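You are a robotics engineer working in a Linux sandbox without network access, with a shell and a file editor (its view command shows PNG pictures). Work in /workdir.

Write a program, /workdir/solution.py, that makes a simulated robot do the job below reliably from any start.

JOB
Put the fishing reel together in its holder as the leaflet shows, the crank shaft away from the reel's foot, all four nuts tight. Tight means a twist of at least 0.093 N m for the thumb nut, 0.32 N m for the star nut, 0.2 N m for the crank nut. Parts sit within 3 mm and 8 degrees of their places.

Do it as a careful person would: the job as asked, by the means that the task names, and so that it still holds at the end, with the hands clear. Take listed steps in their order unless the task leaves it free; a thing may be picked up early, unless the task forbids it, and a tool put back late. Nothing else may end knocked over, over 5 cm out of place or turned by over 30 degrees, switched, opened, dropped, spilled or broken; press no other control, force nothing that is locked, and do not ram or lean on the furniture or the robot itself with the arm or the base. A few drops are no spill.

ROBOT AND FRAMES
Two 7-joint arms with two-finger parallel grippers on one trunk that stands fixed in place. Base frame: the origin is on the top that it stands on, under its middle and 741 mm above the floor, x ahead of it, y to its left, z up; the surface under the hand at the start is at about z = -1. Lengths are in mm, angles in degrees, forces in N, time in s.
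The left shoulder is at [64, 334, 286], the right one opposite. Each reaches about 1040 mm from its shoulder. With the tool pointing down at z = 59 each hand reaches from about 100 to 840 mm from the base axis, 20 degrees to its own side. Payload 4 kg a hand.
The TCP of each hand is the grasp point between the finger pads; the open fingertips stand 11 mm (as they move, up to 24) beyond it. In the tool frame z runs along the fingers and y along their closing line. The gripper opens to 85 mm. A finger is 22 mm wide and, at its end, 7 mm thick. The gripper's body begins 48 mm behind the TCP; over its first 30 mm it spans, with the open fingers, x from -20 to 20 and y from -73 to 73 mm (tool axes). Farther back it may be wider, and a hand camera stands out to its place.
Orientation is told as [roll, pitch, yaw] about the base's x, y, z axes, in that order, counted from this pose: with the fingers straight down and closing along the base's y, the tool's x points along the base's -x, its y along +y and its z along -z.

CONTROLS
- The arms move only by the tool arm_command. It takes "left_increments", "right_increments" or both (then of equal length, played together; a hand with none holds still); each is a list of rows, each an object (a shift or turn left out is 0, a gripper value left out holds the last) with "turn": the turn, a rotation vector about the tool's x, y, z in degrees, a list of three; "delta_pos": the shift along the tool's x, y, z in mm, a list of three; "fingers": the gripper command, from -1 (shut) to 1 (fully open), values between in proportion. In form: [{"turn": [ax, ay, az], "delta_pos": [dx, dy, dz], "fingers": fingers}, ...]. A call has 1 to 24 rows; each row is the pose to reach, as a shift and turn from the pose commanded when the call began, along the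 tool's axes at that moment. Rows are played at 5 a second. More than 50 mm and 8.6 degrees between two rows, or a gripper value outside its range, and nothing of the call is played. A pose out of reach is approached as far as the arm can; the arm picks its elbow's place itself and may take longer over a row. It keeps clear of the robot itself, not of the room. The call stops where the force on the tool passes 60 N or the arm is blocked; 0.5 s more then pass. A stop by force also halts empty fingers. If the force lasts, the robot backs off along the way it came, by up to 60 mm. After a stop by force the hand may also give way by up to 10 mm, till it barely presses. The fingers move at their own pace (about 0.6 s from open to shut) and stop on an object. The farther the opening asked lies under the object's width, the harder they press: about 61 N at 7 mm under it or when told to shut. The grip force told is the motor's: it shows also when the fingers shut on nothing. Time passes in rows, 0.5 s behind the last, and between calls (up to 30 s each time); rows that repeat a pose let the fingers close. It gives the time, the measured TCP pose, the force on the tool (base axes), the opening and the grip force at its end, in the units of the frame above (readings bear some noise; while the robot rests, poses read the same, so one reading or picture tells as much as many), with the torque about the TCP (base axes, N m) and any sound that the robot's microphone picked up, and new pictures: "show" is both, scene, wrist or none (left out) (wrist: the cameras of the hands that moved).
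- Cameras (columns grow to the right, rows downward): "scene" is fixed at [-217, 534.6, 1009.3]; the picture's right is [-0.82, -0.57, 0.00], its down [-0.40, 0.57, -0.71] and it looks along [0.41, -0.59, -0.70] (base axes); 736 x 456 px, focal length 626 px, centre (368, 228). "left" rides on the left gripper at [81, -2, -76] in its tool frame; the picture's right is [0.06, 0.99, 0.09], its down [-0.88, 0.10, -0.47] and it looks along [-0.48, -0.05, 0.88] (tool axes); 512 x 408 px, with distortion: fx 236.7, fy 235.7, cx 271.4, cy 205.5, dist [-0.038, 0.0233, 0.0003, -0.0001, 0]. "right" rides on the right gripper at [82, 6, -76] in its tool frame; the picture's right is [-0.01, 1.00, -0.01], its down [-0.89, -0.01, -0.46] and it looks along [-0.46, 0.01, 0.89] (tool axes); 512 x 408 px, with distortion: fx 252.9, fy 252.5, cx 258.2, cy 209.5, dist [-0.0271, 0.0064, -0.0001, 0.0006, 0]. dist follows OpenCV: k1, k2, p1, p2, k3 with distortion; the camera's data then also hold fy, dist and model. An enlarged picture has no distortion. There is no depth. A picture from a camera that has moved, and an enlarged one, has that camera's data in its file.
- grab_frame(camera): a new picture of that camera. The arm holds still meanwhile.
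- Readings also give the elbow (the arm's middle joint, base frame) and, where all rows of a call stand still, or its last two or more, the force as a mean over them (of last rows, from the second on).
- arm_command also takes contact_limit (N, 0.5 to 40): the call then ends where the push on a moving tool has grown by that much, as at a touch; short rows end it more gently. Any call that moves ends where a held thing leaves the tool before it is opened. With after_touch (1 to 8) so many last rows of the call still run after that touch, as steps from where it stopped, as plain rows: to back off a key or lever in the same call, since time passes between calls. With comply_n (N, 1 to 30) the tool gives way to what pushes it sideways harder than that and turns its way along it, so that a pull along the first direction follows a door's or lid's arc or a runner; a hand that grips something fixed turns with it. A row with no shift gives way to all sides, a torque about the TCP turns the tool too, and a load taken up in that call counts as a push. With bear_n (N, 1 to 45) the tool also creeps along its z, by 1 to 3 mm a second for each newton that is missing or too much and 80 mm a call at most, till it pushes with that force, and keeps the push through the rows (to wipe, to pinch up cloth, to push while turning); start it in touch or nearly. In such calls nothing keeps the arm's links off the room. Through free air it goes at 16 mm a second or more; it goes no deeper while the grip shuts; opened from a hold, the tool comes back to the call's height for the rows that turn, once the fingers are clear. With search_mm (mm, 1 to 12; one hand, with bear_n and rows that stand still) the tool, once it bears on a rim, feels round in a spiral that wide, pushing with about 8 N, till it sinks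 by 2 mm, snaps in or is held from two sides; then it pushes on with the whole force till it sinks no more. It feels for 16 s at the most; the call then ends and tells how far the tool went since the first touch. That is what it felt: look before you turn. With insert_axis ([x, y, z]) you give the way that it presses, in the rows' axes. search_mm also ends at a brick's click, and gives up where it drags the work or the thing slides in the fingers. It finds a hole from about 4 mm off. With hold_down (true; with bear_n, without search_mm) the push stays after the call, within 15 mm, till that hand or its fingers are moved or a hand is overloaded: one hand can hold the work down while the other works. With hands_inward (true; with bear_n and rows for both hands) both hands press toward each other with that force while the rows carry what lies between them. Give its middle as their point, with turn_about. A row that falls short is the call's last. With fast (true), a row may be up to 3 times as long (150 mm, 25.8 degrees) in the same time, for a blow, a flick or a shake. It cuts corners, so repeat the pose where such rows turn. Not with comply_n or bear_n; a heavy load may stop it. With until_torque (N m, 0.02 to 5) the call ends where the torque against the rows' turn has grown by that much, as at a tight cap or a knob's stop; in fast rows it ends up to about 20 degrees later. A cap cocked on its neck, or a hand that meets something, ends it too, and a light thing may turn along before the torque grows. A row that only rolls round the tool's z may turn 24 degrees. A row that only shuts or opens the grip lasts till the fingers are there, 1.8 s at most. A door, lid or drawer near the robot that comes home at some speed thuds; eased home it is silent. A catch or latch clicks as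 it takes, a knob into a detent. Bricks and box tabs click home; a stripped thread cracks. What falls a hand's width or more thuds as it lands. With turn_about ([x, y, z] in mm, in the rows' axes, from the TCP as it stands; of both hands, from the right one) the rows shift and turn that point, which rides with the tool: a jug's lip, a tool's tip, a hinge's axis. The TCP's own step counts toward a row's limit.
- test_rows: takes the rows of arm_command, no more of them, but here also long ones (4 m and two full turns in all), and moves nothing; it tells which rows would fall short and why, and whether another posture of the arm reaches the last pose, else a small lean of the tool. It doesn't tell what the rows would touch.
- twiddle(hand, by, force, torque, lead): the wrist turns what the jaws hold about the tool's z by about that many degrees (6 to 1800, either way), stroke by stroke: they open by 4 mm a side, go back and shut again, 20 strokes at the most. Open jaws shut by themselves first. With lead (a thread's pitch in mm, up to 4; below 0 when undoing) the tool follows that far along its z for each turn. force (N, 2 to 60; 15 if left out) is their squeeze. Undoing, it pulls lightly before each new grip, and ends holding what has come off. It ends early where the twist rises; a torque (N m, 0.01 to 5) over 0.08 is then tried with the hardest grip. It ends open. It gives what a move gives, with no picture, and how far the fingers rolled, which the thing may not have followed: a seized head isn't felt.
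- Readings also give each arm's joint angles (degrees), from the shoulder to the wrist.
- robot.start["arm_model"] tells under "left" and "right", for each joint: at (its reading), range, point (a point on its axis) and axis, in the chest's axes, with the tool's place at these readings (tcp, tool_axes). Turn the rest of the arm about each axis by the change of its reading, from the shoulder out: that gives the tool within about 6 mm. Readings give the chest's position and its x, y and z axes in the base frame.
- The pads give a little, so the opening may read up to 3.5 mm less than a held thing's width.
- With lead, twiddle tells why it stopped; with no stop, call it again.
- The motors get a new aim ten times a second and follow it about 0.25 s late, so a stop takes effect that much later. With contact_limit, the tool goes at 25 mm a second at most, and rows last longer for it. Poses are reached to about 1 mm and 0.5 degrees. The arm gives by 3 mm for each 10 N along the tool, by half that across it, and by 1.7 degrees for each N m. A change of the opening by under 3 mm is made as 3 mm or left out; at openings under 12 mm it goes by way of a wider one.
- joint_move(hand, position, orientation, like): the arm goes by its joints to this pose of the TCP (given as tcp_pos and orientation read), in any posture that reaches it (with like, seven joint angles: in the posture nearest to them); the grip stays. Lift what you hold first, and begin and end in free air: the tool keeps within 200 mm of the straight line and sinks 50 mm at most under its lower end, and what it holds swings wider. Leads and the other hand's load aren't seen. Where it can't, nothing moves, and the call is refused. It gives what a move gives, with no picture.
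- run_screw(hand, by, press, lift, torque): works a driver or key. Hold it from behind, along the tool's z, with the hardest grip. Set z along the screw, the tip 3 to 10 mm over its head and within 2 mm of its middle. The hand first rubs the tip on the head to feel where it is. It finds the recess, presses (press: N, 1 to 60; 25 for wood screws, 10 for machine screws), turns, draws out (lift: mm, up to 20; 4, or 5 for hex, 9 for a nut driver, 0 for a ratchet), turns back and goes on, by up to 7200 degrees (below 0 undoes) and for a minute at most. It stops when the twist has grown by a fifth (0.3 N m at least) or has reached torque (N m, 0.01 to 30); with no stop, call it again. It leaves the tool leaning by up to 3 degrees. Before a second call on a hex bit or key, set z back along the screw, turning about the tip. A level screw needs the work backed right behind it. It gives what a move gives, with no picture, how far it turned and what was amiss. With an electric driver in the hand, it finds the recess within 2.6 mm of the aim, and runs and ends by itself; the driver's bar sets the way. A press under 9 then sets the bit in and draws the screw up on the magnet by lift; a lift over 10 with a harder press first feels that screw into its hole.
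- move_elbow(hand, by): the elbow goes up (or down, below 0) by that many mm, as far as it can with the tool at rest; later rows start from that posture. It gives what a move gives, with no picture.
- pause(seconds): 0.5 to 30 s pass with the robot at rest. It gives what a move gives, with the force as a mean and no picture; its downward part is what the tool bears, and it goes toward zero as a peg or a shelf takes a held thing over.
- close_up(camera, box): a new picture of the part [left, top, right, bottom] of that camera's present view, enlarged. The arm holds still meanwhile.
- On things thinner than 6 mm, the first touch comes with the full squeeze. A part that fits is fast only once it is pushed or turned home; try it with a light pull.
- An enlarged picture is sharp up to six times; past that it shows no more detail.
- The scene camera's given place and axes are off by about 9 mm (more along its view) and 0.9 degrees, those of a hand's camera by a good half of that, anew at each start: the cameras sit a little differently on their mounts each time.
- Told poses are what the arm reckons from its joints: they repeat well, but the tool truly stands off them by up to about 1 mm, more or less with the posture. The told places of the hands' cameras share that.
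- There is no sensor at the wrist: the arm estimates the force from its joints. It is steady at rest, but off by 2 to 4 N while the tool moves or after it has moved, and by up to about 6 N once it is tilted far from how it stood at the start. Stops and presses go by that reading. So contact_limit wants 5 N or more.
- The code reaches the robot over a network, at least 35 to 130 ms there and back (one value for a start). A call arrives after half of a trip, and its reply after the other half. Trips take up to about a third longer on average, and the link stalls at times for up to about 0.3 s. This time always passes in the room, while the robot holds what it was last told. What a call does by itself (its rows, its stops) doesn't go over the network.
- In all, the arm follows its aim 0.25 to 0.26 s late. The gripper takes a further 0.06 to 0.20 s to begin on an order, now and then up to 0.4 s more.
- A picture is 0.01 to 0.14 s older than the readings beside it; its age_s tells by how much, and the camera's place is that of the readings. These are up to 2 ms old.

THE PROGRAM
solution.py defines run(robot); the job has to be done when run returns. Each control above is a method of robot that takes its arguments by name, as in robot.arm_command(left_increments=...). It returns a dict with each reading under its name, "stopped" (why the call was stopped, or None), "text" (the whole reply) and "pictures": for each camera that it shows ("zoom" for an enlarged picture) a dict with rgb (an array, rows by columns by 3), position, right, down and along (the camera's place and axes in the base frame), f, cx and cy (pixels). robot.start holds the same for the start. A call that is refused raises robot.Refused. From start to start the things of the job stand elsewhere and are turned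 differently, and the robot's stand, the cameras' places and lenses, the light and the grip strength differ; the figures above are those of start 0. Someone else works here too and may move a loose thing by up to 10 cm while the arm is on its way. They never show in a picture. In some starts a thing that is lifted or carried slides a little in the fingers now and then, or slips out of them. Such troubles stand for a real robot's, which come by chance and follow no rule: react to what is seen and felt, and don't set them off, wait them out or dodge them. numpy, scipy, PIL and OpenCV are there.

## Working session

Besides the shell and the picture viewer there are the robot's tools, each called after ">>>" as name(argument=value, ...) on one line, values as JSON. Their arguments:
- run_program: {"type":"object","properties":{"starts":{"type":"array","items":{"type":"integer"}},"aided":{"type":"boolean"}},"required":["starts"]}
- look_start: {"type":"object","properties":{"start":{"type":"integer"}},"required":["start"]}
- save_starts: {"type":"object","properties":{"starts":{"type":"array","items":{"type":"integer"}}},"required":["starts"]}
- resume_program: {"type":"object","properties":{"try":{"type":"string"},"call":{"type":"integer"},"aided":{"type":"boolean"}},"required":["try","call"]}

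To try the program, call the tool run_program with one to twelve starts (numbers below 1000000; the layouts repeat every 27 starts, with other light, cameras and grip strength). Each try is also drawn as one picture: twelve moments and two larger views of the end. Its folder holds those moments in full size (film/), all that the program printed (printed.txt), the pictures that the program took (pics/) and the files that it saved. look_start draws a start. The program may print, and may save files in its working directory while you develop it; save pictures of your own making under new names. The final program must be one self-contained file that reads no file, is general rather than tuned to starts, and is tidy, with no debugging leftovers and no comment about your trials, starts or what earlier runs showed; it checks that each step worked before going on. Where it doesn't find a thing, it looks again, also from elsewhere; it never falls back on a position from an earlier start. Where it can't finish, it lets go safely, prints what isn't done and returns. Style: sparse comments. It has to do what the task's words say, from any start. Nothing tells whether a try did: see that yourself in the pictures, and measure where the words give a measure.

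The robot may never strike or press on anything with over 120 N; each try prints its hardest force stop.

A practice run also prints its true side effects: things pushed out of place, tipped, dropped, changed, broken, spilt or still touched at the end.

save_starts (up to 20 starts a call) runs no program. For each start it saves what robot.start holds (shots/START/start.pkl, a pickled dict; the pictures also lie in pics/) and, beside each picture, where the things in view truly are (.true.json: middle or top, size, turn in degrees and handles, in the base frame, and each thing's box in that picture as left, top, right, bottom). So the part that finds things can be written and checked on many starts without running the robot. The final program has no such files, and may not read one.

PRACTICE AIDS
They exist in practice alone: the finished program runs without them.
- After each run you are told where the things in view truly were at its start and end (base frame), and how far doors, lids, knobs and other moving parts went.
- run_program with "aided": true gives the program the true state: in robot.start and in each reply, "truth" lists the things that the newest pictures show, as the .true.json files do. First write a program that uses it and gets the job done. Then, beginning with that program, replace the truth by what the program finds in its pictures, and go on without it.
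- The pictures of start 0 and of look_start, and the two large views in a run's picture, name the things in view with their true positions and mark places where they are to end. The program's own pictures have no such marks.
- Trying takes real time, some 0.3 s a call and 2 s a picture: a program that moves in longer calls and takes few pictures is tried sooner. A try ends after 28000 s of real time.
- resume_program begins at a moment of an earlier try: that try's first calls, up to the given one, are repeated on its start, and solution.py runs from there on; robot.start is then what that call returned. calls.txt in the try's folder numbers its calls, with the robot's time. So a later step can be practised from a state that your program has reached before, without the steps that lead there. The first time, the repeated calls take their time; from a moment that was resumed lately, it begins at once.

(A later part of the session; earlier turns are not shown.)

```bash
cd /workdir; cat src/j_assembly.py; cat src/c_parts.py
```

```text
from i_handling import *  #DEV


# ---------------------------------------------------------------- putting the reel together

class Step:
    """A part goes on at height entry and comes to rest at seat. A nut is then screwed
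    down by six turns of its pitch, and tightened to twist (N m)."""

    def __init__(self, kind, at, entry, seat, yaw=0, pitch=0, twist=0):
        self.kind, self.at, self.entry, self.seat, self.yaw = kind, at, entry, seat, yaw
        self.pitch, self.twist = pitch, twist
        self.home, self.width = seat - 6 * pitch, kind.holds[0].width
        self.opening = 56 if kind is STAR_NUT else self.width + 9


STEPS = [
    Step(PILLAR, ROD_A, 96, 20), Step(PILLAR, ROD_B, 96, 20), Step(PILLAR, PIN, 34, 20),
    Step(SPOOL, (0, 0), 18, 7.8),
    Step(PLATE, (0, 0), 96, 60.4),
    Step(SMALL_GEAR, (0, 0), 78, 66, yaw=15), Step(LARGE_GEAR, SHAFT, 124, 66, yaw=90),
    Step(COLLAR, SHAFT, 124, 74.8),
    Step(COVER, (0, 0), 96, 65.7),
    Step(THUMB_NUT, ROD_A, 96, 88, pitch=0.8, twist=0.3), Step(THUMB_NUT, ROD_B, 96, 88, pitch=0.8, twist=0.3),
    Step(STAR_NUT, SHAFT, 124, 101.5, pitch=1.25, twist=0.8),
    Step(CRANK, SHAFT, 124, 106),
    Step(CRANK_NUT, SHAFT, 124, 121.5, pitch=1.25, twist=0.5),
]
OFFSETS = [0 * Z, 0 * Z, *1.1 * heading(np.array([0, 180, 90, 270])), *2 * heading(np.arange(0, 360, 60))]


def room(arm):
    """How far the wrist can still turn clockwise."""
    return arm.coordinates(arm.aim)[6] + STROKE


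class Fitter(Handler):
    def measure_reel(self, arm):
        """Follows the reel, which has some play in its holder."""
        view = self.look(arm, apply(self.frame, 0.5 * self.reel_top * Z), 72, self.reel)
        view.screens += [Body(arm.load.shape, view.tool @ arm.load.T)] if arm.load else []
        parts = [part for part in self.reel if part.kind in (FRAME, PLATE, COVER)]
        pairs = [(view.behind([Body(p.shape, self.frame @ p.T) for p in self.reel if p is not part]), part.shape)
                 for part in parts]
        results = []
        for yaw in (0, 4, -4, 8, -8):
            results.append(fit(pairs, lambda x: [nudge(self.frame, x) @ part.T for part in parts],
                               (1, 1, 0.3, 0.05, 0.05, 2), (2.5, 1.2, 0.7), (0, 0, 0, 0, 0, yaw)))
            if results[-1][1] > 0.6:
                break
        x, quality = max(results, key=lambda result: result[1])
        log('  reel', x, quality, truly(FRAME, nudge(self.frame, x)))  #LOG
        if quality < 0.4: snap('reel', view, [(p.shape, nudge(self.frame, x) @ p.T) for p in parts])  #LOG
        if quality > 0.3:
            self.frame = nudge(self.frame, x)

    def axis(self, step):
        """Where the step's rod or shaft stands, in the frame's axes."""
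        plates = [part.T for part in self.reel if part.kind is PLATE and (step.at == SHAFT or step.kind is SMALL_GEAR)]
        return apply(plates[0] if plates else np.eye(4), (*step.at, 0)) * FLAT

    def insert(self, arm, step, seat):
        """Lowers the part onto its seat, feeling round for the way in if it meets a rim."""
        def held(height, offset=0 * Z):
            return pose(offset) @ self.frame @ up(height + arm.sag) @ seat @ inv(arm.load.T)

        self.send(arm, held(self.reel_top + 14))
        for attempt, offset in enumerate(OFFSETS):
            for height in (step.entry + 8, step.entry + 3):
                self.measure_load(arm)
                self.measure_reel(arm)
                if not arm.line(held(height, offset), 6, rest=True):
                    raise Trouble("the %s did not get over its place" % step.kind.name)
            log('  aimed', six(inv(self.frame @ seat) @ arm.T @ arm.load.T))  #LOG
            legs = [(step.entry - 5, 1), (step.seat + 4, 3)] if step.entry > step.seat + 12 else []
            for height, pace in legs + [(step.seat - 6, 1)]:
                if arm.feel(held(height, offset), pace):
                    break
            self.measure_load(arm)
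            proud = (inv(self.frame) @ arm.T @ arm.load.T)[2, 3] - step.seat - arm.sag
            log('  down', proud, 'sag', arm.sag, six(inv(self.frame @ seat) @ arm.T @ arm.load.T), arm.force)  #LOG
            if -4.5 < proud < min(3.5, 0.65 * (step.entry - step.seat) + 0.15 * attempt):
                arm.sag += 0.4 * np.clip(proud, -2, 2)
                return
            log('  RETRY', proud)  #LOG
            arm.line(held(step.entry + 8, offset), 5, rest=True)
        raise Trouble("the %s did not go on" % step.kind.name)

    def start_thread(self, arm):
        """Turns the nut about its own axis, with a light push, so that its thread takes."""
        pivot, before = pose(apply(arm.aim, arm.load.middle)), room(arm)
        arm.play([up(-min(angle / 40, 1.5)) @ pivot @ rz(-angle) @ inv(pivot) @ arm.aim
                  for angle in np.arange(8, before, 8)], until_torque=0.4)
        log('   started', before - room(arm), arm.twist, arm.force, (inv(self.frame) @ arm.T @ arm.load.T)[:3, 3])  #LOG
        return before - room(arm)

    def regrip(self, arm, step, width):
        """Opens, turns the wrist back and takes the nut again. Gives the twist that is read without a load."""
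        self.release(arm, step.opening)
        idle = arm.twist
        arm.roll(-60 * ((2 * STROKE + 10 - room(arm)) // 60))
        place = self.working_pose(step, 0, step.home + arm.sag)[:3, 3]
        place += self.frame[:3, :3] @ (self.axis(step) - (*step.at, 0))
        arm.line(tool(place, bearing(-arm.aim[:, 0])), 4, rest=True)
        idle = (idle + arm.twist) / 2
        arm.grip(width)
        return idle

    def run_down(self, arm, step, turned):
        while turned < 1980:
            self.regrip(arm, step, step.width - 3)
            before = room(arm)
            arrived = arm.roll(min(before, 2000 - turned), until_torque=0.3)
            turned += max(before - room(arm), 20)
            log('   stroke', turned, arrived, arm.twist, arm.width, arm.force, arm.joints[2])  #LOG
            if not arrived and arm.twist > 0.25:
                return

    def tighten(self, arm, step):
        """Turns the nut on in small steps with the hardest grip; True once it is tight."""
        idle, felt = [self.regrip(arm, step, 0)], []
        while len(felt) < 100 and arm.width > step.width - 3.5:
            lack = step.twist - np.mean(felt[-3:] or 0)
            pads_slip = len(felt) > 25 and np.mean(felt[-12:]) > 0.55 * step.twist
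            if lack < 0 and len(felt) >= 3 or pads_slip:
                return True
            if room(arm) < 5:
                idle.append(self.regrip(arm, step, 0))
            turn = np.clip(20 * min(lack, step.twist - np.mean(felt[-1:] or 0)) / step.twist, 2, 14)
            arm.play(2 * [arm.aim @ rz(turn)])
            felt.append(arm.twist - np.mean(idle))
            log('   turn', turn, felt[-1], np.mean(idle), arm.force, arm.width)  #LOG
        return False

    def return_to(self, step, nut):
        """Brings a hand down round a nut that sits on its thread, and gives that arm."""
        yaws = bearing(nut.T[:, 0]) + np.array(step.kind.holds[0].spins)
        _, arm, yaw = min(((self.mounting_cost(arm, step, yaw), arm, yaw) for arm in self.arms for yaw in yaws), key=first)
        self.send(arm, self.working_pose(step, yaw, self.reel_top + 25), step.opening)
        self.measure_reel(arm)
        arm.line(self.working_pose(step, yaw, self.reel_top + 18), rest=True)
        if arm.feel(self.working_pose(step, yaw, step.seat), 3):
            arm.rise(30)
            raise Trouble("the fingers did not get round the " + step.kind.name)
        return arm

    def inspect(self, arm, step, seat):
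        """Lets go of the part and gives it as it is seen in its place, in the frame's axes, or else None."""
        kind = step.kind
        self.release(arm, step.opening)
        arm.rise(max(self.reel_top, step.seat + kind.height) + 16 + tip(arm.width) - (inv(self.frame) @ arm.aim)[2, 3])
        arm.grip(60)
        for turn in (0, 70, 70):
            if turn:
                c = arm.coordinates(arm.aim)
                self.travel(arm, arm.placed([*c[:6], wrap(c[6] + turn, 240)]))
            self.measure_reel(arm)
            view = self.look(arm, apply(self.frame @ up(step.home) @ seat, kind.middle), kind.extent + 9)
            for T in (up(height) @ seat for height in np.arange(step.home, step.seat + 2, 2.5)):
                seen = locate([view], kind, self.frame @ T, 1.5)
                part = Thing(kind, inv(self.frame) @ seen.T, likeness(view, kind.shape, seen.T))
                twisted = kind.period >= 180 and abs(wrap(bearing(part.T[:, 0]), kind.period)) > 6
                log('  seen', part.score, change(T, part.T), truly(kind, seen.T)); snap('seen' + kind.name, view, [(kind.shape, seen.T)])  #LOG
                if part.score > LIKELY and norm(change(T, part.T)[:3]) < 2.5 and not twisted:
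                    return part
        log('  UNSEEN')  #LOG
        return None

    def secure(self, arm, step, seat):
        """Screws the part down if it is a nut. Gives the part as it is then seen, and whether it was felt to sit."""
        part, felt = None, arm.holds()
        try:
            if felt and step.twist:
                self.run_down(arm, step, self.start_thread(arm))
                felt = self.tighten(arm, step)
            part = self.inspect(arm, step, seat)
            for _ in range(2):
                if part and step.twist and not felt:
                    arm = self.return_to(step, part)
                    self.run_down(arm, step, 0)
                    felt = self.tighten(arm, step)
                    part = self.inspect(arm, step, seat)
        except Trouble as trouble:
            print("While checking the %s: %s." % (step.kind.name, trouble))
            log('  TROUBLE in secure', trouble)  #LOG
        return part, felt

    def mount(self, step):
        arm, kind = self.fetch(step), step.kind
        seat = pose(self.axis(step)) @ arm.grasp.seat
        try:
            self.insert(arm, step, seat)
        except Trouble:
            arm.grip(0)
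            if arm.holds() or norm((arm.T @ arm.load.T - self.frame @ seat)[:2, 3]) > 8:
                raise
            log('  TROUBLE: slipped over its place')  #LOG
        part, felt = self.secure(arm, step, seat)
        self.reel.append(part or Thing(kind, up(step.home) @ seat))
        if not part:
            self.find(kind, self.frame[:3, 3])
            if not felt or self.missing(kind) <= 0:
                self.reel.pop()
                raise Trouble("the %s is not in its place" % kind.name)
        elif step.twist and not felt:
            print("The %s did not come tight." % kind.name)
        self.wanted.remove(kind)

    def assemble(self, todo):
        attempts = 0
        while todo:
            log('STEP', len(STEPS) - len(todo), todo[0].kind.name); checkpoint(self, todo)  #LOG
            try:
                self.mount(todo[0])
                del todo[0]
                attempts = 0
            except Trouble as trouble:
                log('  TROUBLE', trouble)  #LOG
                for arm in self.arms:
                    self.recover(arm)
                attempts += 1
                if attempts == 5:
                    raise
                print("Trying anew: %s." % trouble)

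    def stand_back(self):
        for arm in sorted(self.arms, key=lambda arm: arm.T[2, 3]):
            try:
                self.withdraw(arm)
                self.park(arm, self.other(arm).aim)
            except Trouble as trouble:
                print("Not folded up: %s." % trouble)


def run(robot):
    robot = Counted(robot)  #LOG
    todo = list(STEPS)
    fitter = Fitter(robot, [BLOCK] + [step.kind for step in STEPS])
    try:
        fitter.survey()
        fitter.assemble(todo)
    except Trouble as trouble:
        print("Stopped: %s. Not fitted: %s." % (trouble, ", ".join(step.kind.name for step in todo)))
    if fitter.reel:
        fitter.stand_back()
    finish()  #LOG
from b_shape import *  #DEV


# ---------------------------------------------------------------- the reel
# The frame's axes: x along its two rods, y toward its foot, z up from the holder's top.

ROD_A, ROD_B, PIN, SHAFT = (-39, 0), (39, 0), (0, -39), (0, -24)
BOARD = 16


def dish_shape():
    s = Shape().tube(47, 0, 20, bore=31, chamfer=1.2).ring(31, 10).solid(32, 0, 10)
    return s.tube(8, 9, 18, bore=3.2, chamfer=1, mouth=1)


def frame_shape():
    s = dish_shape().tube(2.35, 19, 34, chamfer=0.8, at=PIN)
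    for at in (ROD_A, ROD_B):
        s.wall(2.32, 20, 2.32, 82, at).wall(2.5, 83, 2.5, 95, at).ring(2.5, 95.3, at).solid(2.3, 20, 96, at)
    return s.box(-5.8, 5.8, 44, 55, 5, 46).box(-32, 32, 53.1, 57, 33, 46.3)


def spool_shape():
    s = Shape().tube(2.97, 0, 70, chamfer=1).tube(6, 50.2, 51.8).wall(25, 13, 25, 47).solid(25, 12, 48)
    return s.tube(28, 9.8, 12.4, chamfer=0.7).tube(28, 47.4, 50.1, chamfer=0.7)


def plate_shape():
    s = Shape().tube(47, 0, 5).ring(3, 5, ROD_A).ring(3, 5, ROD_B).ring(3.7, 5)
    s.ring(3.55, 5, SHAFT).wall(3.55, 5, 3.55, 29, SHAFT).wall(4, 34, 4, 62, SHAFT)
    return s.ring(4, 62.6, SHAFT).ring(3, 63.7, SHAFT).solid(3.55, 4, 63, SHAFT).solid(4, 33, 62.6, SHAFT)


def gear_shape(teeth, root, tip, flank, height, bore):
    tooth = [(root, -flank, 0), (tip, -0.52, 0), (tip, 0.52, 0), (root, flank, 0)]
    corners = np.vstack([apply(rz(360 * k / teeth), tooth) for k in range(teeth)])[:, :2]
    s = Shape().outline(corners, height).outline(corners, 0).ring(bore, height).ring(bore, 0)
    return s.wall(tip - 0.3, 0, tip - 0.3, height).solid(tip - 1.5, 0, height, bore=bore).ribbed(tip, 0, height, teeth)


def cover_shape():
    s = Shape().ring(46.8, 17.8).ring(47, 0).wall(47, 0, 47, 17).solid(46.8, 0, 17.8).tube(10, 17, 27, chamfer=1)
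    return s.ring(3.1, 18, ROD_A).ring(3.1, 18, ROD_B).ring(8.3, 18, SHAFT)


def star_shape():
    s = Shape().tube(9, 0, 12, bore=4.3, chamfer=0.5, mouth=0.85)
    arm = [(7, -4.55, 0), (22, -2.9, 0), (23.7, -0.5, 0), (23.7, 0.5, 0), (22, 2.9, 0), (7, 4.55, 0)]
    face = [(7, -4, 0), (21.7, -2.3, 0), (23.1, 0, 0), (21.7, 2.3, 0), (7, 4, 0)]
    for k in range(6):
        s.prism(apply(rz(60 * k), arm)[:, :2], 3.8, 10.1).outline(apply(rz(60 * k), face)[:, :2], 10.7)
    return s


def crank_shape():
    s = Shape().tube(9, 0, 8, bore=4.3, chamfer=0.65, mouth=0.85).box(-48, 48, -6, 6, 0, 4)
    for at in ((-43, 0), (43, 0)):
        s.ring(5.9, 31, at).ring(8.4, 28.2, at).wall(8.4, 15, 8.4, 28, at).wall(5.7, 5, 8.2, 14, at)
        s.solid(8.35, 14, 28.2, at).solid(5.6, 4, 30.9, at)
    return s


def thumb_nut_shape():
    s = Shape().ring(8.56, 14).ring(3.65, 14).ring(2.75, 13.2).ring(9, 0.7).ring(3.65, 0).wall(9, 1, 9, 13)
    return s.solid(8.45, 0, 14, bore=3.6).solid(8.9, 0.8, 13.2, bore=2.75)


def cap_shape():
    s = Shape().ring(9.6, 0.2).ring(5.1, 0).ring(4.25, 0.85).wall(9.85, 1, 9.85, 12.6)
    return s.solid(9.3, 0, 12.7, bore=5).solid(9.4, 0.9, 12.7, bore=4.25).dome(9.55, 12.7, 18.1)


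def holder_shape():
    s = Shape().box(-80, 80, -80, 80, -BOARD, 0)
    for at in (*product((-37.5, 37.5), repeat=2), (-11.5, 55), (11.5, 55)):
        s.solid(4.8, 0, 12, at)
    return s


def block_shape():
    s = Shape().box(-74.5, 74.5, -34.5, 34.5, 0, 14).ring(3.6, 14, (-35, 0))
    for at in ((28, -21.5), (28, 21.5), (65, 0)):
        s.tube(2.3, 14, 26, at=at)
    return s


def leaflet_shape():
    sheet = pose((0, -96, 2)) @ rx(61)
    s = Shape().convex([(x, *p) for x in (-210, 210) for p in ((-96, 0), (-96, 2), (49.4, 264.3), (97, 0))])
    s.lines += [apply(sheet, [(x, 0, 0.1), (x, 300, 0.1)]) for x in (-210, 210)]
    s.lines += [apply(sheet, [(x, 95, 0.1), (x, 271, 0.1)]) for x in (-122, -41, 41, 122)]
    s.lines += [apply(sheet, [(-210, y, 0.1), (210, y, 0.1)]) for y in (0, 95, 183, 271, 300)]
    return s


class Hold:
    """A stretch of a part, from z0 to z1 along the upright line through axle, that the pads can pinch."""

    def __init__(self, width, z0, z1, axle=(0, 0), spin_step=15):
        self.width, self.z0, self.z1, self.axle = width, z0, z1, axle
        self.middle, self.spins = pose((*axle, (z0 + z1) / 2)), range(0, 360, spin_step)

    def lowest(self, tilt):
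        """How low the middle of a tilted fingertip's end may go."""
        return self.z0 + 11 * abs(np.sin(np.radians(tilt)))


class Kind:
    """A sort of part, fitted by the first of its holds. It looks the same after a turn by period (0: after
    any turn), and like sketch from afar. It can come to lie tipped about its x axis by any of the angles
    in rests, and is righted by putting it down at ever smaller angles out of stages. Turned over
    about the height mirror it looks much the same, and if it is reversible it is the same."""

    def __init__(self, name, shape, colour=None, holds=(), period=0, rests=(), stages=(), reversible=False, mirror=0,
                 sketch=None):
        self.name, self.shape, self.colour, self.holds = name, shape, colour, holds
        self.period, self.rests, self.stages, self.reversible = period, rests, (0, *stages), reversible
        self.sketch, self.sketch_period = sketch or (shape, period)
        self.radius, self.height = norm(shape.skin[:, :2], axis=1).max(), shape.skin[:, 2].max()
        self.middle, self.mirror = np.array([0, 0, self.height / 2]), mirror
        self.reversal = up(2 * mirror or self.height) @ rx(180)
        self.extent = np.hypot(self.radius, self.height / 2)
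        self.step = np.clip(self.radius / 9, 2.6 if sketch else 1.4, 3.5)
        self.spots = min(0.55 * self.radius, 28) * heading(np.arange(0, 360, 60)) + Z * min(self.height / 2, 20)

    def resting(self, turn):
        """The part turned like this and standing on the origin."""
        T = turn @ pose(-self.middle)
        return up(-self.bottom(T)) @ T

    def bottom(self, T):
        return apply(T, self.shape.skin)[:, 2].min()

    def rests_at(self, tipped):
        return any(abs(abs(tipped) - abs(rest)) < 3 for rest in (0, *self.rests))

    def aligned(self, T, like):
        """The pose nearest to like in which the part looks as it does at T."""
        if self.reversible and T[:3, 2] @ like[:3, 2] < 0:
            T = T @ self.reversal
        turn = bearing((inv(T) @ like)[:, 0])
        return T @ rz(turn - wrap(turn, self.period) if self.period else turn)


DISH = dish_shape()
FRAME = Kind("reel frame", frame_shape(), period=360)
HOLDER = Kind("holder", holder_shape())
LEAFLET = Kind("leaflet", leaflet_shape())
BLOCK = Kind("block", block_shape(), "brown", period=360, sketch=(Shape().box(-74.5, 74.5, -34.5, 34.5, 0, 14), 180))
PILLAR = Kind("pillar", Shape().tube(6, 0, 40, bore=2.95, chamfer=0.52, mouth=0.82), "grey", [Hold(12, 20, 40)],
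              rests=[90], reversible=True)
SPOOL = Kind("spool", spool_shape(), "grey", [Hold(6, 54, 70), Hold(56, 9, 13), Hold(56, 47, 51)],
             rests=[22, 90, 141], stages=[22, 90], mirror=29.95)
PLATE = Kind("bridge plate", plate_shape(), "grey", [Hold(8, 36, 63, SHAFT), Hold(8, 20, 40, SHAFT)], 360,
             rests=[-139], stages=[42], sketch=(Shape().tube(47, 0, 5, bore=3.7), 0))
SMALL_GEAR = Kind("small gear", gear_shape(12, 5.85, 8.05, 1.08, 12, 3.32), "brown", [Hold(13, 2.5, 12)], 30,
                  rests=[90], reversible=True, sketch=(Shape().tube(7.4, 0, 12, bore=3.3).ribbed(7.5, 0, 12, 9), 0))
LARGE_GEAR = Kind("large gear", gear_shape(29, 16, 18.02, 1.2, 9, 4.27), "brown", [Hold(33, 2, 9)], 360 / 29,
                  rests=[90], stages=[45], reversible=True, sketch=(Shape().tube(17.2, 0, 9, bore=4.3), 0))
COLLAR = Kind("drag collar", Shape().tube(13, 0, 3, chamfer=0.55).tube(7.5, 2, 19, bore=4.5, chamfer=1), "black",
              [Hold(15, 6, 19), Hold(26, 0, 3)], rests=[109, 180], stages=[30, 109])
COVER = Kind("gear cover", cover_shape(), "blue", [Hold(20, 19.5, 27)], 360,
             sketch=(Shape().tube(47, 0, 18).tube(10, 17, 27), 0))
THUMB_NUT = Kind("thumb nut", thumb_nut_shape(), "grey", [Hold(18, 4.5, 14)], rests=[90], reversible=True)
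STAR_NUT = Kind("star nut", star_shape(), "brown", [Hold(42, 4, 10.5, spin_step=60)], 60, rests=[180], stages=[76],
                mirror=6.95)
CRANK = Kind("crank", crank_shape(), "black", [Hold(18, 1.8, 8, spin_step=180), Hold(17, 15, 28, (43, 0)),
                                               Hold(17, 15, 28, (-43, 0))], 180, rests=[91.5])
CRANK_NUT = Kind("crank nut", cap_shape(), "black", [Hold(20, 3, 13)], rests=[90, 180], stages=[90],
                 mirror=7)
CRANK.spots = np.array([(-43., 0, 24), (43, 0, 24)])
PLATE.spots[:, 2], SPOOL.spots[:, 2], PILLAR.spots[::2, 2] = 5, 50, 37


class Thing(Body):
    def __init__(self, kind, T, score=1):
        super().__init__(kind.shape, T)
        self.kind, self.score, self.certain = kind, score, False

    @property
    def middle(self):
        return apply(self.T, self.kind.middle)

    def sunk_in(self, bodies):
        """The share of the part that lies well inside any of the bodies."""
        core = np.vstack([self.middle, self.middle + 0.7 * (apply(self.T, self.shape.skin) - self.middle)])
        return np.any([body.shape.distance(body.local(core)) < -1 for body in bodies], axis=0).mean()
```

```bash
cd /workdir; cat dev/devlog.py; cat build.py; cat tmp/off.py tmp/rv.py tmp/ed.py; ls runs | tail -30
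```

```text
import pickle, time, os
np.set_printoptions(precision=2, suppress=True, linewidth=200)
_LOG = open('log.txt', 'w'); _STATE = {'t': 0, 'n': 0}
def log(*a): print('[%d %.0f]' % (_STATE['n'], _STATE['t']), *[round(float(v), 2) if isinstance(v, float) else v for v in a], file=_LOG, flush=True)
def six(T): return np.r_[T[:3, 3], turn_of(T)]
def note_reply(arm, reply):
    _STATE['t'] = reply['t']
    extra = [l for l in reply['text'].split('\n') if not l.startswith(('t:', 'left_', 'right_', 'chest', 'left joints', 'right joints'))]
    _STATE[arm.name] = arm
    if extra or reply['stopped']: log('    >', ' | '.join(extra).replace('the force on the tool changed by as much as was asked; the commanded pose now lies on the row\'s line, as far along as the tool got', 'TOUCH')[:300])
class Counted:
    def __init__(s, r): s.r = r; s.start = r.start; s.Refused = r.Refused; watch(r.start, True)
    def __getattr__(s, k):
        def f(**a):
            r = getattr(s.r, k)(**a); _STATE['n'] += 1
            if r.get('truth'): watch(r)
            return r
        return f
def snap(tag, view, items):
    k = 1.5
    im = cv2.resize((255 * (view.rgb / 255.) ** .8).astype('u1'), None, fx=k, fy=k, interpolation=cv2.INTER_CUBIC)
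    for (shape, T), col in zip(items, [(255, 0, 0), (0, 255, 0), (255, 0, 255), (0, 255, 255)] * 9):
        for u, v in visible_edges(view, shape, T, 7)[1]:
            cv2.circle(im, (int(((u + .5) * k - .5) * 16), int(((v + .5) * k - .5) * 16)), 16, col, -1, cv2.LINE_AA, 4)
    os.makedirs('snaps', exist_ok=True)
    cv2.imwrite('snaps/%04d_%s.jpg' % (_STATE['n'], tag.replace(' ', '_')), im[::-1, ::-1, ::-1])

def plain(o):
    if isinstance(o, View): return dict(_='view', rgb=o.rgb, f=o.f, centre=o.centre, told=o.told, T=o.T, cast=o.grey, tool=getattr(o, 'tool', None), screens=plain(o.screens))
    if isinstance(o, Thing): return dict(_='thing', name=o.kind.name, T=o.T)
    if isinstance(o, Body): return dict(_='body', T=o.T, shape={k: v for k, v in vars(o.shape).items() if k in ('tubes', 'blocks', 'corners')})
    if isinstance(o, dict): return {k: plain(v) for k, v in o.items()}
    if isinstance(o, (list, tuple)): return [plain(v) for v in o]
    return o
KEEP = False
def keep(tag, o):
    if KEEP: pickle.dump((tag, plain(o)), open('kept.pkl', 'ab'))

def checkpoint(b, todo):
    pickle.dump(plain(dict(frame=b.frame, table=b.table, holder=b.holder, leaflet=b.leaflet, reel=b.reel, loose=b.loose, scores=[t.score for t in b.loose], cartons=b.cartons, left=len(todo),
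        arms=[dict(correction=a.correction, grey=a.grey, mount=a.mount, shoulder=a.shoulder, T=a.T, lens={k: a.lens[k] for k in ('f', 'cx', 'cy')}) for a in b.arms])), open('state_%d.pkl' % _STATE['n'], 'wb'))

_SEEN = []
_NAMES = {'pillar': 'spacer pillar', 'spool': 'line spool', 'crank': 'double crank', 'block': 'spool block'}
def watch(r, quiet=False):
    truth = r.get('truth') or []
    _STATE['truth'] = truth = truth['things'] if isinstance(truth, dict) else truth
    hands = [a.T[:3, 3] for a in (_STATE.get('left'), _STATE.get('right')) if a is not None and getattr(a, 'load', None)]
    for t in truth:
        if 'centre' not in t: continue
        c = np.array(t['centre'])
        if not any(n == t['name'] and norm(c - p) < 4 for n, p in _SEEN) and not any(norm(c - h) < 45 for h in hands):
            if not quiet: log('      TRUE', t['name'], c, 'yaw', t.get('yaw'), 'tilt', t.get('tilt'), 'was', [p.tolist() for n, p in _SEEN if n == t['name'] and norm(c - p) < 110][-2:])
            _SEEN.append((t['name'], c))
def truly(kind, T):
    m = apply(T, kind.middle + (np.array([0, 5, 0]) if kind is FRAME else 0))
    c = [t for t in _STATE.get('truth', []) if t['name'] == _NAMES.get(kind.name, kind.name)]
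    if not c: return ''
    t = min(c, key=lambda t: norm(t['centre'] - m))
    return '| true %s yaw %.0f tilt %s' % ((t['centre'] - m).round(1), wrap(t['yaw'] - bearing(T[:, 0]), kind.period or 1e-3), t['tilt'])

def finish():
    import resource
    log('END', time.process_time(), 'rss', resource.getrusage(resource.RUSAGE_SELF).ru_maxrss // 1024)
"""build.py [final] [extra files]: joins src/*.py into solution.py"""
import glob,sys,re
final='final' in sys.argv
extra=[a for a in sys.argv[1:] if a.endswith('.py')]
out=[]
for f in sorted(glob.glob('/workdir/src/?_*.py')):
    for l in open(f).read().rstrip('\n').split('\n'):
        if l.endswith('#DEV') or (final and l.endswith('#LOG')): continue
        out.append(l)
s='\n'.join(out)+'\n'
if not final:
    s="import os\nos.environ['OPENBLAS_NUM_THREADS']='1'\n"+s+open('/workdir/dev/devlog.py').read()
for f in extra: s+=open(f).read()
open('/workdir/solution.py','w').write(s); compile(s,'solution.py','exec'); print(len(s.split('\n')),'lines')
from ld import *
import builtins,time
builtins.log=lambda *a: print(*[round(float(v), 2) if isinstance(v, float) else v for v in a]); builtins.six=lambda T: np.r_[T[:3,3],turn_of(T)]
builtins.note_reply=builtins.snap=builtins.keep=lambda *a,**k: None
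from j_assembly import *
def offline(fn):
    s=rich(pickle.load(open(fn,'rb')))
    b=Fitter.__new__(Fitter); b.arms=[]
    for name,d in zip(('left','right'),s['arms']):
        a=Arm.__new__(Arm); vars(a).update(d); a.name=name; a.side=1 if name=='left' else -1; a.aim=a.T; a.load=a.load_seen=None; a.width=85; a.sag=0
        a.lens['rgb']=np.zeros((408,512,3),'u1'); a.joints=a.posture(a.T)
        w=a.wrist(a.T); l=np.radians(a.joints[1]); a.elbow=a.shoulder+UPPER_ARM*(np.sin(l)*unit(w*FLAT)+np.cos(l)*Z)
        b.arms.append(a)
    for k in 'frame table holder leaflet reel loose cartons'.split(): setattr(b,k,s[k])
    for t,q in zip(b.loose,s['scores']): t.score=q
    b.trunk=[Body(MAST,np.eye(4))]+[Body(COLUMN,pose(a.shoulder)) for a in b.arms]
    b.cruise=80; b.failed=[]; b.margin=MARGIN; b.stands=[]; b.decoys=[]; b.able=b.arms; b.moves=0; b.overviews=[]
    b.todo=STEPS[len(STEPS)-s['left']:]; b.wanted=[BLOCK]+[t.kind for t in b.todo]
    return b
from off import *
import re,json,glob
from PIL import Image
np.set_printoptions(precision=2,suppress=True,linewidth=200)
class Run:
    def __init__(s,d):
        s.d=d='/workdir/runs/'+d; s.states=sorted(glob.glob(d+'/state_*.pkl'),key=lambda f:int(f.split('_')[-1][:-4])); s.b=offline(s.states[0])
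        s.calls={int(l.split()[0]):l for l in open(d+'/calls.txt') if 'close_up' in l}
        s.files=dict(zip(s.calls,sorted(glob.glob(d+'/pics/*_zoom.png'),key=lambda f:int(f.split('/')[-1].split('_')[0]))))
        s.lines=open(d+'/log.txt').read().split('\n')
    def at(s,n): return offline([f for f in s.states if int(f.split('_')[-1][:-4])<=n][-1])
    def view(s,n,arm):
        arm=s.b.arms[arm=='right']; f=s.files[n]; j=json.load(open(f[:-3]+'json')); j['rgb']=np.array(Image.open(f).convert('RGB'))
        v=View(j,arm.correction,arm.grey); v.tool=v.told@inv(arm.mount); v.arm=arm; v.n=n; return v
    def picks(s,name=None):
        out=[]; cur=None
        for l in s.lines:
            if not l.startswith('['): continue
            n=int(l[1:].split()[0]); w=l.split()
            m=re.search(r' plan (\w+) ([a-z ]+) \[([^\]]*)\] slant (\S+) spin (\S+) tilt (\S+) later (\S+) open (\S+)',l)
            if m:
                cur=dict(kind=KINDS[m[2]],arm=m[1],middle=np.array(m[3].split(),float),slant=float(m[4]),tilt=float(m[6]),opening=float(m[8]),hand=[],seen=[],reel=[],run=s)
                if name in (None,m[2]): out.append(cur)
                else: cur=None
            elif cur and len(w)>2:
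                if w[2] in('hover','over','gripped'): cur[w[2]]=s.view(n,cur['arm'])
                elif w[2]=='in': cur['hand'].append(s.view(n,cur['arm']))
                elif w[2] in('seen','reel'): cur[w[2]].append(s.view(n,cur['arm']))
        return out
def _p(fn): return fn if '.' in fn else '/workdir/src/%s.py'%fn
def sub(fn,a,b):
    fn=_p(fn); s=open(fn).read(); assert s.count(a)==1,(fn,a,s.count(a)); open(fn,'w').write(s.replace(a,b))
def between(fn,a,b,new):
    fn=_p(fn); s=open(fn).read(); i=s.index(a); j=s.index(b,i) if b else len(s); open(fn,'w').write(s[:i]+new+s[j:])
022_start14
022_start3
022_start4
022_start5
022_start7
023_start0
023_start15
023_start19
023_start2
023_start23
023_start24
023_start25
023_start7
024_start3
025_start10
025_start13
025_start15
025_start25
025_start34
025_start6
025_start7
025_start8
026_start33
026_start35
026_start37
026_start39
026_start40
026_start42
026_start61
026_start63
```

```bash
cd /workdir; cat src/e_arm.py src/f_bench.py
```

```text
from d_vision import *  #DEV


# ---------------------------------------------------------------- the arms

UPPER_ARM, FOREARM, HAND = 421, 314, 309
OPEN = 85
STROKE = 120
MARGIN = 0.035
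GRIPPER = Shape().box(-58, 108, -75, 75, -165, 24)


class Trouble(Exception):
    """A step did not work."""


def tip(width):
    """How far the fingertips stand beyond the TCP at this opening."""
    return np.sqrt(57.15 ** 2 - (width / 2 - 5.5) ** 2) - 32.9


def finger_boxes(width):
    end, near = tip(width), width / 2
    finger = ((11, 0, 6.6, -37.4, 0), (8, 6, 14, -45, -6), (19, 0, 31, -60, -39), (19, 0, min(44, 73 - near), -72, -55))
    return [(-x, x, *sorted((side * (near + y0), side * (near + y1))), end + z0, end + z1)
            for x, y0, y1, z0, z1 in finger for side in (1, -1)] + [(-20, 20, -73, 73, -100, -48)]


@lru_cache(maxsize=64)
def finger_shape(width):
    s = Shape()
    for box in finger_boxes(width):
        s.box(*box, edges=False)
    return s


@lru_cache(maxsize=64)
def hand_balls(width):
    """The hand as balls in the tool's frame."""
    balls = [(0, 0, z, 40) for z in range(-135, -HAND, -35)] + [(0, 0, -HAND, 50)]
    for box in finger_boxes(width) + [(-56, -30, -17, 17, -121, -77), (33, 78, -46, 46, -164, -139)]:
        spans = np.reshape(box, (3, 2))
        r = np.diff(spans).min() / 2
        inner = [np.linspace(a + r, b - r, int((b - a - 2 * r) / (1.7 * r) + 1.9)) for a, b in spans]
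        balls += [*product(*inner, [r]), *product(*spans, [0])]
    return np.array(balls)


def link(a, b, radius):
    return Body(Shape().solid(radius, -radius, norm(b - a) + radius), pose(a, swing(Z, unit(b - a + 0.01))))


def between(A, B, step):
    """The way from A to B, in rows that the arm takes."""
    move = change(A, B)
    rolls = norm(move[:3]) + norm(np.cross(move[3:], A[:3, 2])) < 1e-4
    count = int(max(norm(move[:3]) / step, norm(move[3:]) / (23.8 if rolls else 8.4))) + 1
    return [nudge(A, move * k / count) for k in range(1, count)] + [B]


class Arm:
    def __init__(self, robot, name):
        self.robot, self.name = robot, name
        self.side = 1 if name == "left" else -1
        start = robot.start
        self.shoulder = start["chest position"] + start["arm_model"][name]["point"][0] * FLAT
        self.read(start)
        self.aim = self.T
        self.lens = robot.grab_frame(camera=name)["pictures"][name]
        self.mount = inv(self.T) @ camera_pose(self.lens)
        self.correction = np.eye(4)
        self.grey = np.median(self.lens["rgb"][:250], axis=(0, 1))
        self.load = self.load_seen = self.grasp = None
        self.sag = 0

    def read(self, reply):
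        turn = Rotation.from_euler("xyz", reply[self.name + "_orientation"], degrees=True)
        self.T = pose(reply[self.name + "_tcp_pos"], turn.as_rotvec(degrees=True)) @ DOWN
        self.force = np.array(reply[self.name + "_wrist_force"])
        self.twist = reply[self.name + "_torque"][2]
        self.elbow = np.array(reply[self.name + "_elbow"])
        self.joints = np.array(reply[self.name + "_joint angles"])
        self.width = reply[self.name + "_width"]
        self.stopped = reply["stopped"]
        note_reply(self, reply)  #LOG
        return reply

    def wrist(self, T):
        return T[:3, 3] - HAND * T[:3, 2] - self.shoulder

    def posture(self, T):
        """The joint angles at T with the elbow straight up."""
        wrist = self.wrist(T)
        span, azimuth = norm(wrist), bearing(wrist)
        bend = np.arccos(np.clip((span ** 2 - UPPER_ARM ** 2 - FOREARM ** 2) / (2 * UPPER_ARM * FOREARM), -1, 1))
        lean, bend = np.degrees([np.arccos(wrist[2] / span) - np.arcsin(FOREARM * np.sin(bend) / span), bend])
        rest = (rz(azimuth) @ ry(lean + bend)).T @ T
        return np.array([-self.side * azimuth, lean, 0, bend, self.side * bearing(rest[:, 2]), slant(rest),
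                         -self.side * bearing(rest[2])])

    def raised_elbow(self, T):
        lean = np.radians(self.posture(T)[1])
        return UPPER_ARM * (np.sin(lean) * unit(self.wrist(T) * FLAT) + np.cos(lean) * Z)

    def strain(self, T):
        """How near the joints come to their ends at T, from 0 (nowhere) to 1 (out of reach) and more."""
        ends = abs(self.posture(T)[[0, 4, 5, 6]] - [0, 0, 64, 0]) / [160, 100, 50, 165]
        return max(*ends, abs(norm(self.wrist(T)) - 491) / 240)

    def reach(self, T, joints):
        """Goes to T by the joints; False if the robot will not."""
        angles = Rotation.from_matrix((T @ DOWN)[:3, :3]).as_euler("xyz", degrees=True)
        before = self.joints, _STATE['t']  #LOG
        try:
            self.read(self.robot.joint_move(hand=self.name, position=T[:3, 3].tolist(), orientation=angles.tolist(),
                                            like=joints.tolist()))
        except self.robot.Refused:
            log('      REFUSED', self.name, self.joints, joints, T[:3, 3])  #LOG
            return False
        log('      hop', self.name, abs(self.joints - before[0]).max(), _STATE['t'] - before[1], abs(self.joints - joints).max(), norm(change(T, self.T)))  #LOG
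        self.aim = self.T
        return True

    def straighten(self):
        """Raises the elbow, which swings out as the tool turns, in steps that leave the tool where it is."""
        T = self.aim
        for remaining in range(int(abs(self.joints[2]) / 28), 0, -1):
            if not self.reach(T, self.joints + (self.posture(T) - self.joints) / (remaining + 0.2)) or self.stopped:
                return

    def hop(self, poses):
        """As many of the poses as lie on one straight move of the joints."""
        joints = (np.array([self.posture(T) for T in poses]) - self.posture(self.aim)) * [1, 1, 1, 1, 1, 0.7, 0.25]
        for count in range(2, len(poses) + 1):
            direction = unit(joints[count - 1])
            if norm(joints[:count] - np.outer(joints[:count] @ direction, direction), axis=1).max() > 0.8:
                return poses[:count - 1]
        return poses

    def holds(self):
        return bool(self.load) and self.width > self.grasp.hold.width - 4.5

    def coordinates(self, T):
        """Azimuth and radius of the wrist, height of the TCP, and the tool's lean and yaw against the arm."""
        wrist = self.wrist(T)
        local = rz(-bearing(wrist)) @ T
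        lean = swing(-Z, local[:3, 2])
        yaw = wrap(bearing((pose(turn=-lean) @ local)[:, 0]))
        return np.r_[bearing(wrist), norm(wrist[:2]), T[2, 3], lean, yaw]

    def placed(self, c):
        """The pose with these coordinates, its radius kept within reach."""
        T = rz(c[0]) @ pose(turn=c[3:6]) @ rz(c[6] + 180) @ DOWN
        rise = c[2] - HAND * T[2, 2] - self.shoulder[2]
        radius = np.clip(c[1], *np.sqrt((np.array([258, 724]) ** 2 - rise ** 2).clip(0)))
        T[:3, 3] = self.shoulder + radius * heading(c[0]) + rise * Z + HAND * T[:3, 2]
        return T

    def path(self, stops, step):
        poses = []
        for a, b in zip(stops, stops[1:]):
            probe = [self.placed(c) for c in np.linspace(a, b, 9)]
            moves = np.array([change(A, B) for A, B in zip(probe, probe[1:])])
            count = 8 * max(norm(moves[:, :3], axis=1).max() / step, norm(moves[:, 3:], axis=1).max() / 8.2)
            poses += [self.placed(c) for c in np.linspace(a, b, int(count + 0.99) + 1)[1:]]
        return poses

    def balls(self, poses, width, load=None, margin=MARGIN):
        """The arm, its hand and the load at each of the poses, with a margin that grows away from the fingertips."""
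        hand = np.vstack([hand_balls(width), [*apply(self.mount @ self.correction, -16 * Z), 22]])
        hand[:, 3] += 0.5 + margin * (tip(width) - hand[:, 2])
        if load:
            hand = np.vstack([hand, np.insert(apply(load.T, load.shape.skin), 3, 0, axis=1)])
        balls = []
        for T in poses:
            elbow = self.raised_elbow(T)
            limbs = self.shoulder + np.r_[np.linspace(self.wrist(T), elbow, 6)[1:], np.linspace(elbow / 2, elbow, 4)]
            balls += [np.c_[apply(T, hand[:, :3]), hand[:, 3]], np.insert(limbs, 3, 56, axis=1)]
        return np.vstack(balls)

    def links(self, T=None):
        """The arm as bodies, as it stands or as it would stand at T."""
        T, elbow = (self.T, self.elbow) if T is None else (T, self.shoulder + self.raised_elbow(T))
        wrist, palm = apply(T, -HAND * Z), apply(T, -110 * Z)
        return [link(self.shoulder, elbow, 62), link(elbow, wrist, 58), link(wrist, palm, 48), Body(GRIPPER, T)]

    def play(self, poses, width=None, step=48, **options):
        """Goes through the poses; False if the arm was stopped or fell short."""
        poses = [T for A, B in zip([self.aim] + poses, poses) for T in between(A, B, step)]
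        for i in range(0, len(poses), 24):
            rows = []
            for T in poses[i:i + 24]:
                move = inv(self.aim) @ T
                rows.append({"delta_pos": move[:3, 3].tolist(), "turn": turn_of(move).tolist()})
                if width is not None:
                    rows[-1]["fingers"] = float(np.clip(2 * width / OPEN - 1, -1, 1))
            reply = self.read(self.robot.arm_command(**{self.name + "_increments": rows}, **options))
            if self.stopped or "out of reach" in reply["text"]:
                self.aim = self.T
                return False
            self.aim = T
        return True

    def line(self, goal, step=12, width=None, rest=False, **options):
        arrived = self.play((1 + 2 * rest) * [goal], width, step, **options)
        if arrived and rest:
            self.aim = nudge(self.aim, 0.4 * change(self.aim, self.T))
        return arrived

    def roll(self, angle, step=23.5, **options):
        count = int(abs(angle) / step) + 1
        return self.play([self.aim @ rz(angle * (k + 1) / count) for k in range(count)], **options)

    def feel(self, goal, step):
        """Goes toward the goal till the tool touches something; True if it did."""
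        return not self.line(goal, step, contact_limit=8)

    def rise(self, height):
        return self.line(up(height) @ self.aim, 10, rest=True)

    def grip(self, width):
        self.play(2 * [self.aim], width)

    def camera(self, T):
        return T @ self.mount @ self.correction

    def pixels(self, T, points):
        local = apply(inv(self.camera(T)), points)
        return [self.lens["cx"], self.lens["cy"]] + self.lens["f"] * local[..., :2] / np.maximum(local[..., 2:], 20)

    def enlarge(self, u=0, v=0, half=np.inf):
        rows, columns = self.lens["rgb"].shape[:2]
        half = int(np.clip(half, rows / 12, rows / 2))
        wide = int(half * columns / rows)
        u, v = int(np.clip(u, wide, columns - wide)), int(np.clip(v, half, rows - half))
        reply = self.robot.close_up(camera=self.name, box=[u - wide, v - half, u + wide, v + half])
        view = View(reply["pictures"]["zoom"], self.correction, self.grey)
        view.arm, view.tool = self, view.told @ inv(self.mount)
        view.screens.append(Body(finger_shape(self.width), view.tool))
        return view

    def look(self, point, radius):
        depth = max(apply(inv(self.camera(self.T)), point)[2], 20)
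        return self.enlarge(*self.pixels(self.T, point), self.lens["f"] * radius / depth)
from e_arm import *  #DEV


# ---------------------------------------------------------------- moving about the bench

LOOKOUT, PARKED = 370, 410
MAST = Shape().solid(56, -15, 50).solid(44, 50, 92).box(-118, 70, -28, 28, 88, 112).solid(20, 100, 1200, (-8, 0))
COLUMN = Shape().solid(50.5, -300, 60).box(-52, 52, -52, 52, -300, -282)
SHOULDER = Shape().solid(60, -45, 100)
WALL = Shape().box(-1200, 1200, 110, 1500, 0, 1200)
OVER_REEL = Shape().solid(56, -140, 0)


class Bench:
    """What is known to stand on the bench, and safe ways for the arms among it."""

    def __init__(self, robot):
        self.robot = robot
        self.arms = [Arm(robot, "left"), Arm(robot, "right")]
        self.table = -4
        self.trunk = [Body(MAST, np.eye(4))] + [Body(COLUMN, pose(arm.shoulder)) for arm in self.arms]
        self.holder = self.leaflet = self.frame = None
        self.reel, self.loose, self.cartons = [], [], []
        self.cruise = LOOKOUT - 25

    def other(self, arm):
        return self.arms[arm is self.arms[0]]

    @property
    def reel_top(self):
        return max(part.T[2, 3] + part.kind.height for part in self.reel)

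    def bodies(self, without=()):
        known = self.trunk + self.loose + [self.holder]
        known += [Thing(part.kind, self.frame @ part.T) for part in self.reel if part not in without]
        known += [self.leaflet, Body(WALL, self.leaflet.T)] if self.leaflet else []
        return [body for body in known if body and body not in without]

    def obstacles(self, without=()):
        return self.bodies(without) + self.cartons

    def look(self, arm, point, radius, without=()):
        view = arm.look(point, radius)
        view.screens += self.bodies(without) + self.other(arm).links()
        return view

    def route(self, arm, goal, width):
        """A low way to the goal that keeps well clear of everything, and the share of clearance that it lacks."""
        a, b = arm.coordinates(arm.aim), arm.coordinates(goal)
        bodies = self.obstacles() + self.other(arm).links()
        bodies += [Body(OVER_REEL, self.frame @ up(self.reel_top))] if self.reel else []
        ends = [arm.balls([arm.aim], arm.width, arm.load), arm.balls([goal], width, arm.load)]
        wanted = np.minimum(gaps(np.vstack(ends), bodies) - 2, 20)
        hang = max(c[2] - (balls[:, 2] - balls[:, 3]).min() for c, balls in zip((a, b), ends))
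        lowest = max(a[2], b[2], self.table + self.cruise + hang)

        def way(stops):
            stops[:, 2] = stops[:, 2].clip(lowest, max(lowest, 420))
            poses = arm.path([a, *stops, b], 30 if arm.load else 42) or [goal]
            balls = np.vstack([arm.balls(poses[:2], arm.width, arm.load), arm.balls(poses[1:] or poses, width, arm.load)])
            lack = (wanted - gaps(balls, bodies, 25)) / np.maximum(wanted, 3)
            strain = max(map(arm.strain, poses)) - max(1.03, arm.strain(arm.aim))
            return norm(lack.clip(0)) + (0.5 + strain) * (strain > 0), poses, stops

        best = (np.inf,)
        for (radius, lean), rise in product(((0, 1), (300, 1), (250, 0), (190, 0)), (0, 35, 70, 120, 190, 290)):
            if best[0] > 0.15:
                stops = np.array([a, a, b, b])
                stops[:, 2] = lowest + rise
                stops[1:3, 1] = radius or stops[1:3, 1]
                stops[1:3, 3:6] *= lean
                best = min(best, way(stops), key=first)
        for shake in np.random.default_rng(0).normal(size=(120, 4, 7)) * [3, 20, 20, 3, 3, 0, 12]:
            if best[0] > 0.15:
                best = min(best, way(best[2] + shake), key=first)
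        return best[:2]

    def follow(self, arm, poses, width):
        """Goes along a way. Its ends and stretches near the robot itself are played as rows,
        the rest as moves of the joints, which keep the elbow up."""
        if len(poses) > 6:
            robot = self.trunk + self.other(arm).links()
            if not arm.play(poses[:2]):
                return False
            arm.straighten()
            poses = poses[2:]
            while len(poses) > 2 and not arm.stopped:
                hop = arm.hop(poses[:-2])
                poses = poses[len(hop):]
                free = gaps(arm.balls([arm.aim] + hop, OPEN, arm.load), robot).min() > 20
                if not (free and arm.reach(hop[-1], arm.posture(hop[-1])) or arm.play(hop)):
                    return False
            if arm.stopped:
                return False
        return arm.play(poses, width)

    def travel(self, arm, goal, width=None):
        for _ in range(3):
            if width is not None and width < arm.width - 5:
                arm.grip(width)
            lack, poses = self.route(arm, goal, arm.width if width is None else width)
            if lack > .15: log('  tight route', arm.name, lack, arm.coordinates(arm.aim), arm.coordinates(goal))  #LOG
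            if lack > 0.75:
                raise Trouble("no free way for the %s arm" % arm.name)
            if self.follow(arm, poses, width) and arm.line(goal, width=width, rest=True):
                return
            if arm.stopped:
                break
        raise Trouble("the %s arm was held up on its way" % arm.name)

    def park(self, arm, goal):
        """Keeps this arm folded up, away from the reel and from the other arm on its way to the goal."""
        def nearness(T):
            distances = np.minimum(norm([(T - goal)[:2, 3], (T - self.frame)[:2, 3]], axis=1), (300, 450))
            return -distances @ (1, 0.5) - 4 * gaps(balls, arm.links(T), 90).min()

        def cost(T):
            return nearness(T) + abs(arm.coordinates(T)[:2] - (now[0], 0)) @ (0.25, 0.4) + 60 * (T[0, 3] < 0)

        other, now = self.other(arm), arm.coordinates(arm.aim)
        balls = other.balls([other.aim, goal @ up(80), *(goal @ rz(turn) for turn in range(0, 360, 90))], OPEN)
        bodies = self.obstacles() + other.links()
        spots = [arm.placed([arm.side * azimuth, radius, PARKED, 0, 0, 0, 0])
                 for azimuth, radius in product(range(-150, 151, 15), (235, 365))]
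        for T in sorted(spots, key=cost):
            if abs(now[2] - PARKED) < 5 and nearness(arm.aim) < nearness(T) + 50:
                return
            if gaps(arm.balls([T], OPEN), bodies).min() > 30 and self.route(arm, T, OPEN)[0] < 0.6:
                return self.travel(arm, T, OPEN)

    def send(self, arm, goal, width=None):
        """Makes room for the arm and takes it to the goal."""
        self.park(self.other(arm), goal)
        self.travel(arm, goal, width)
```

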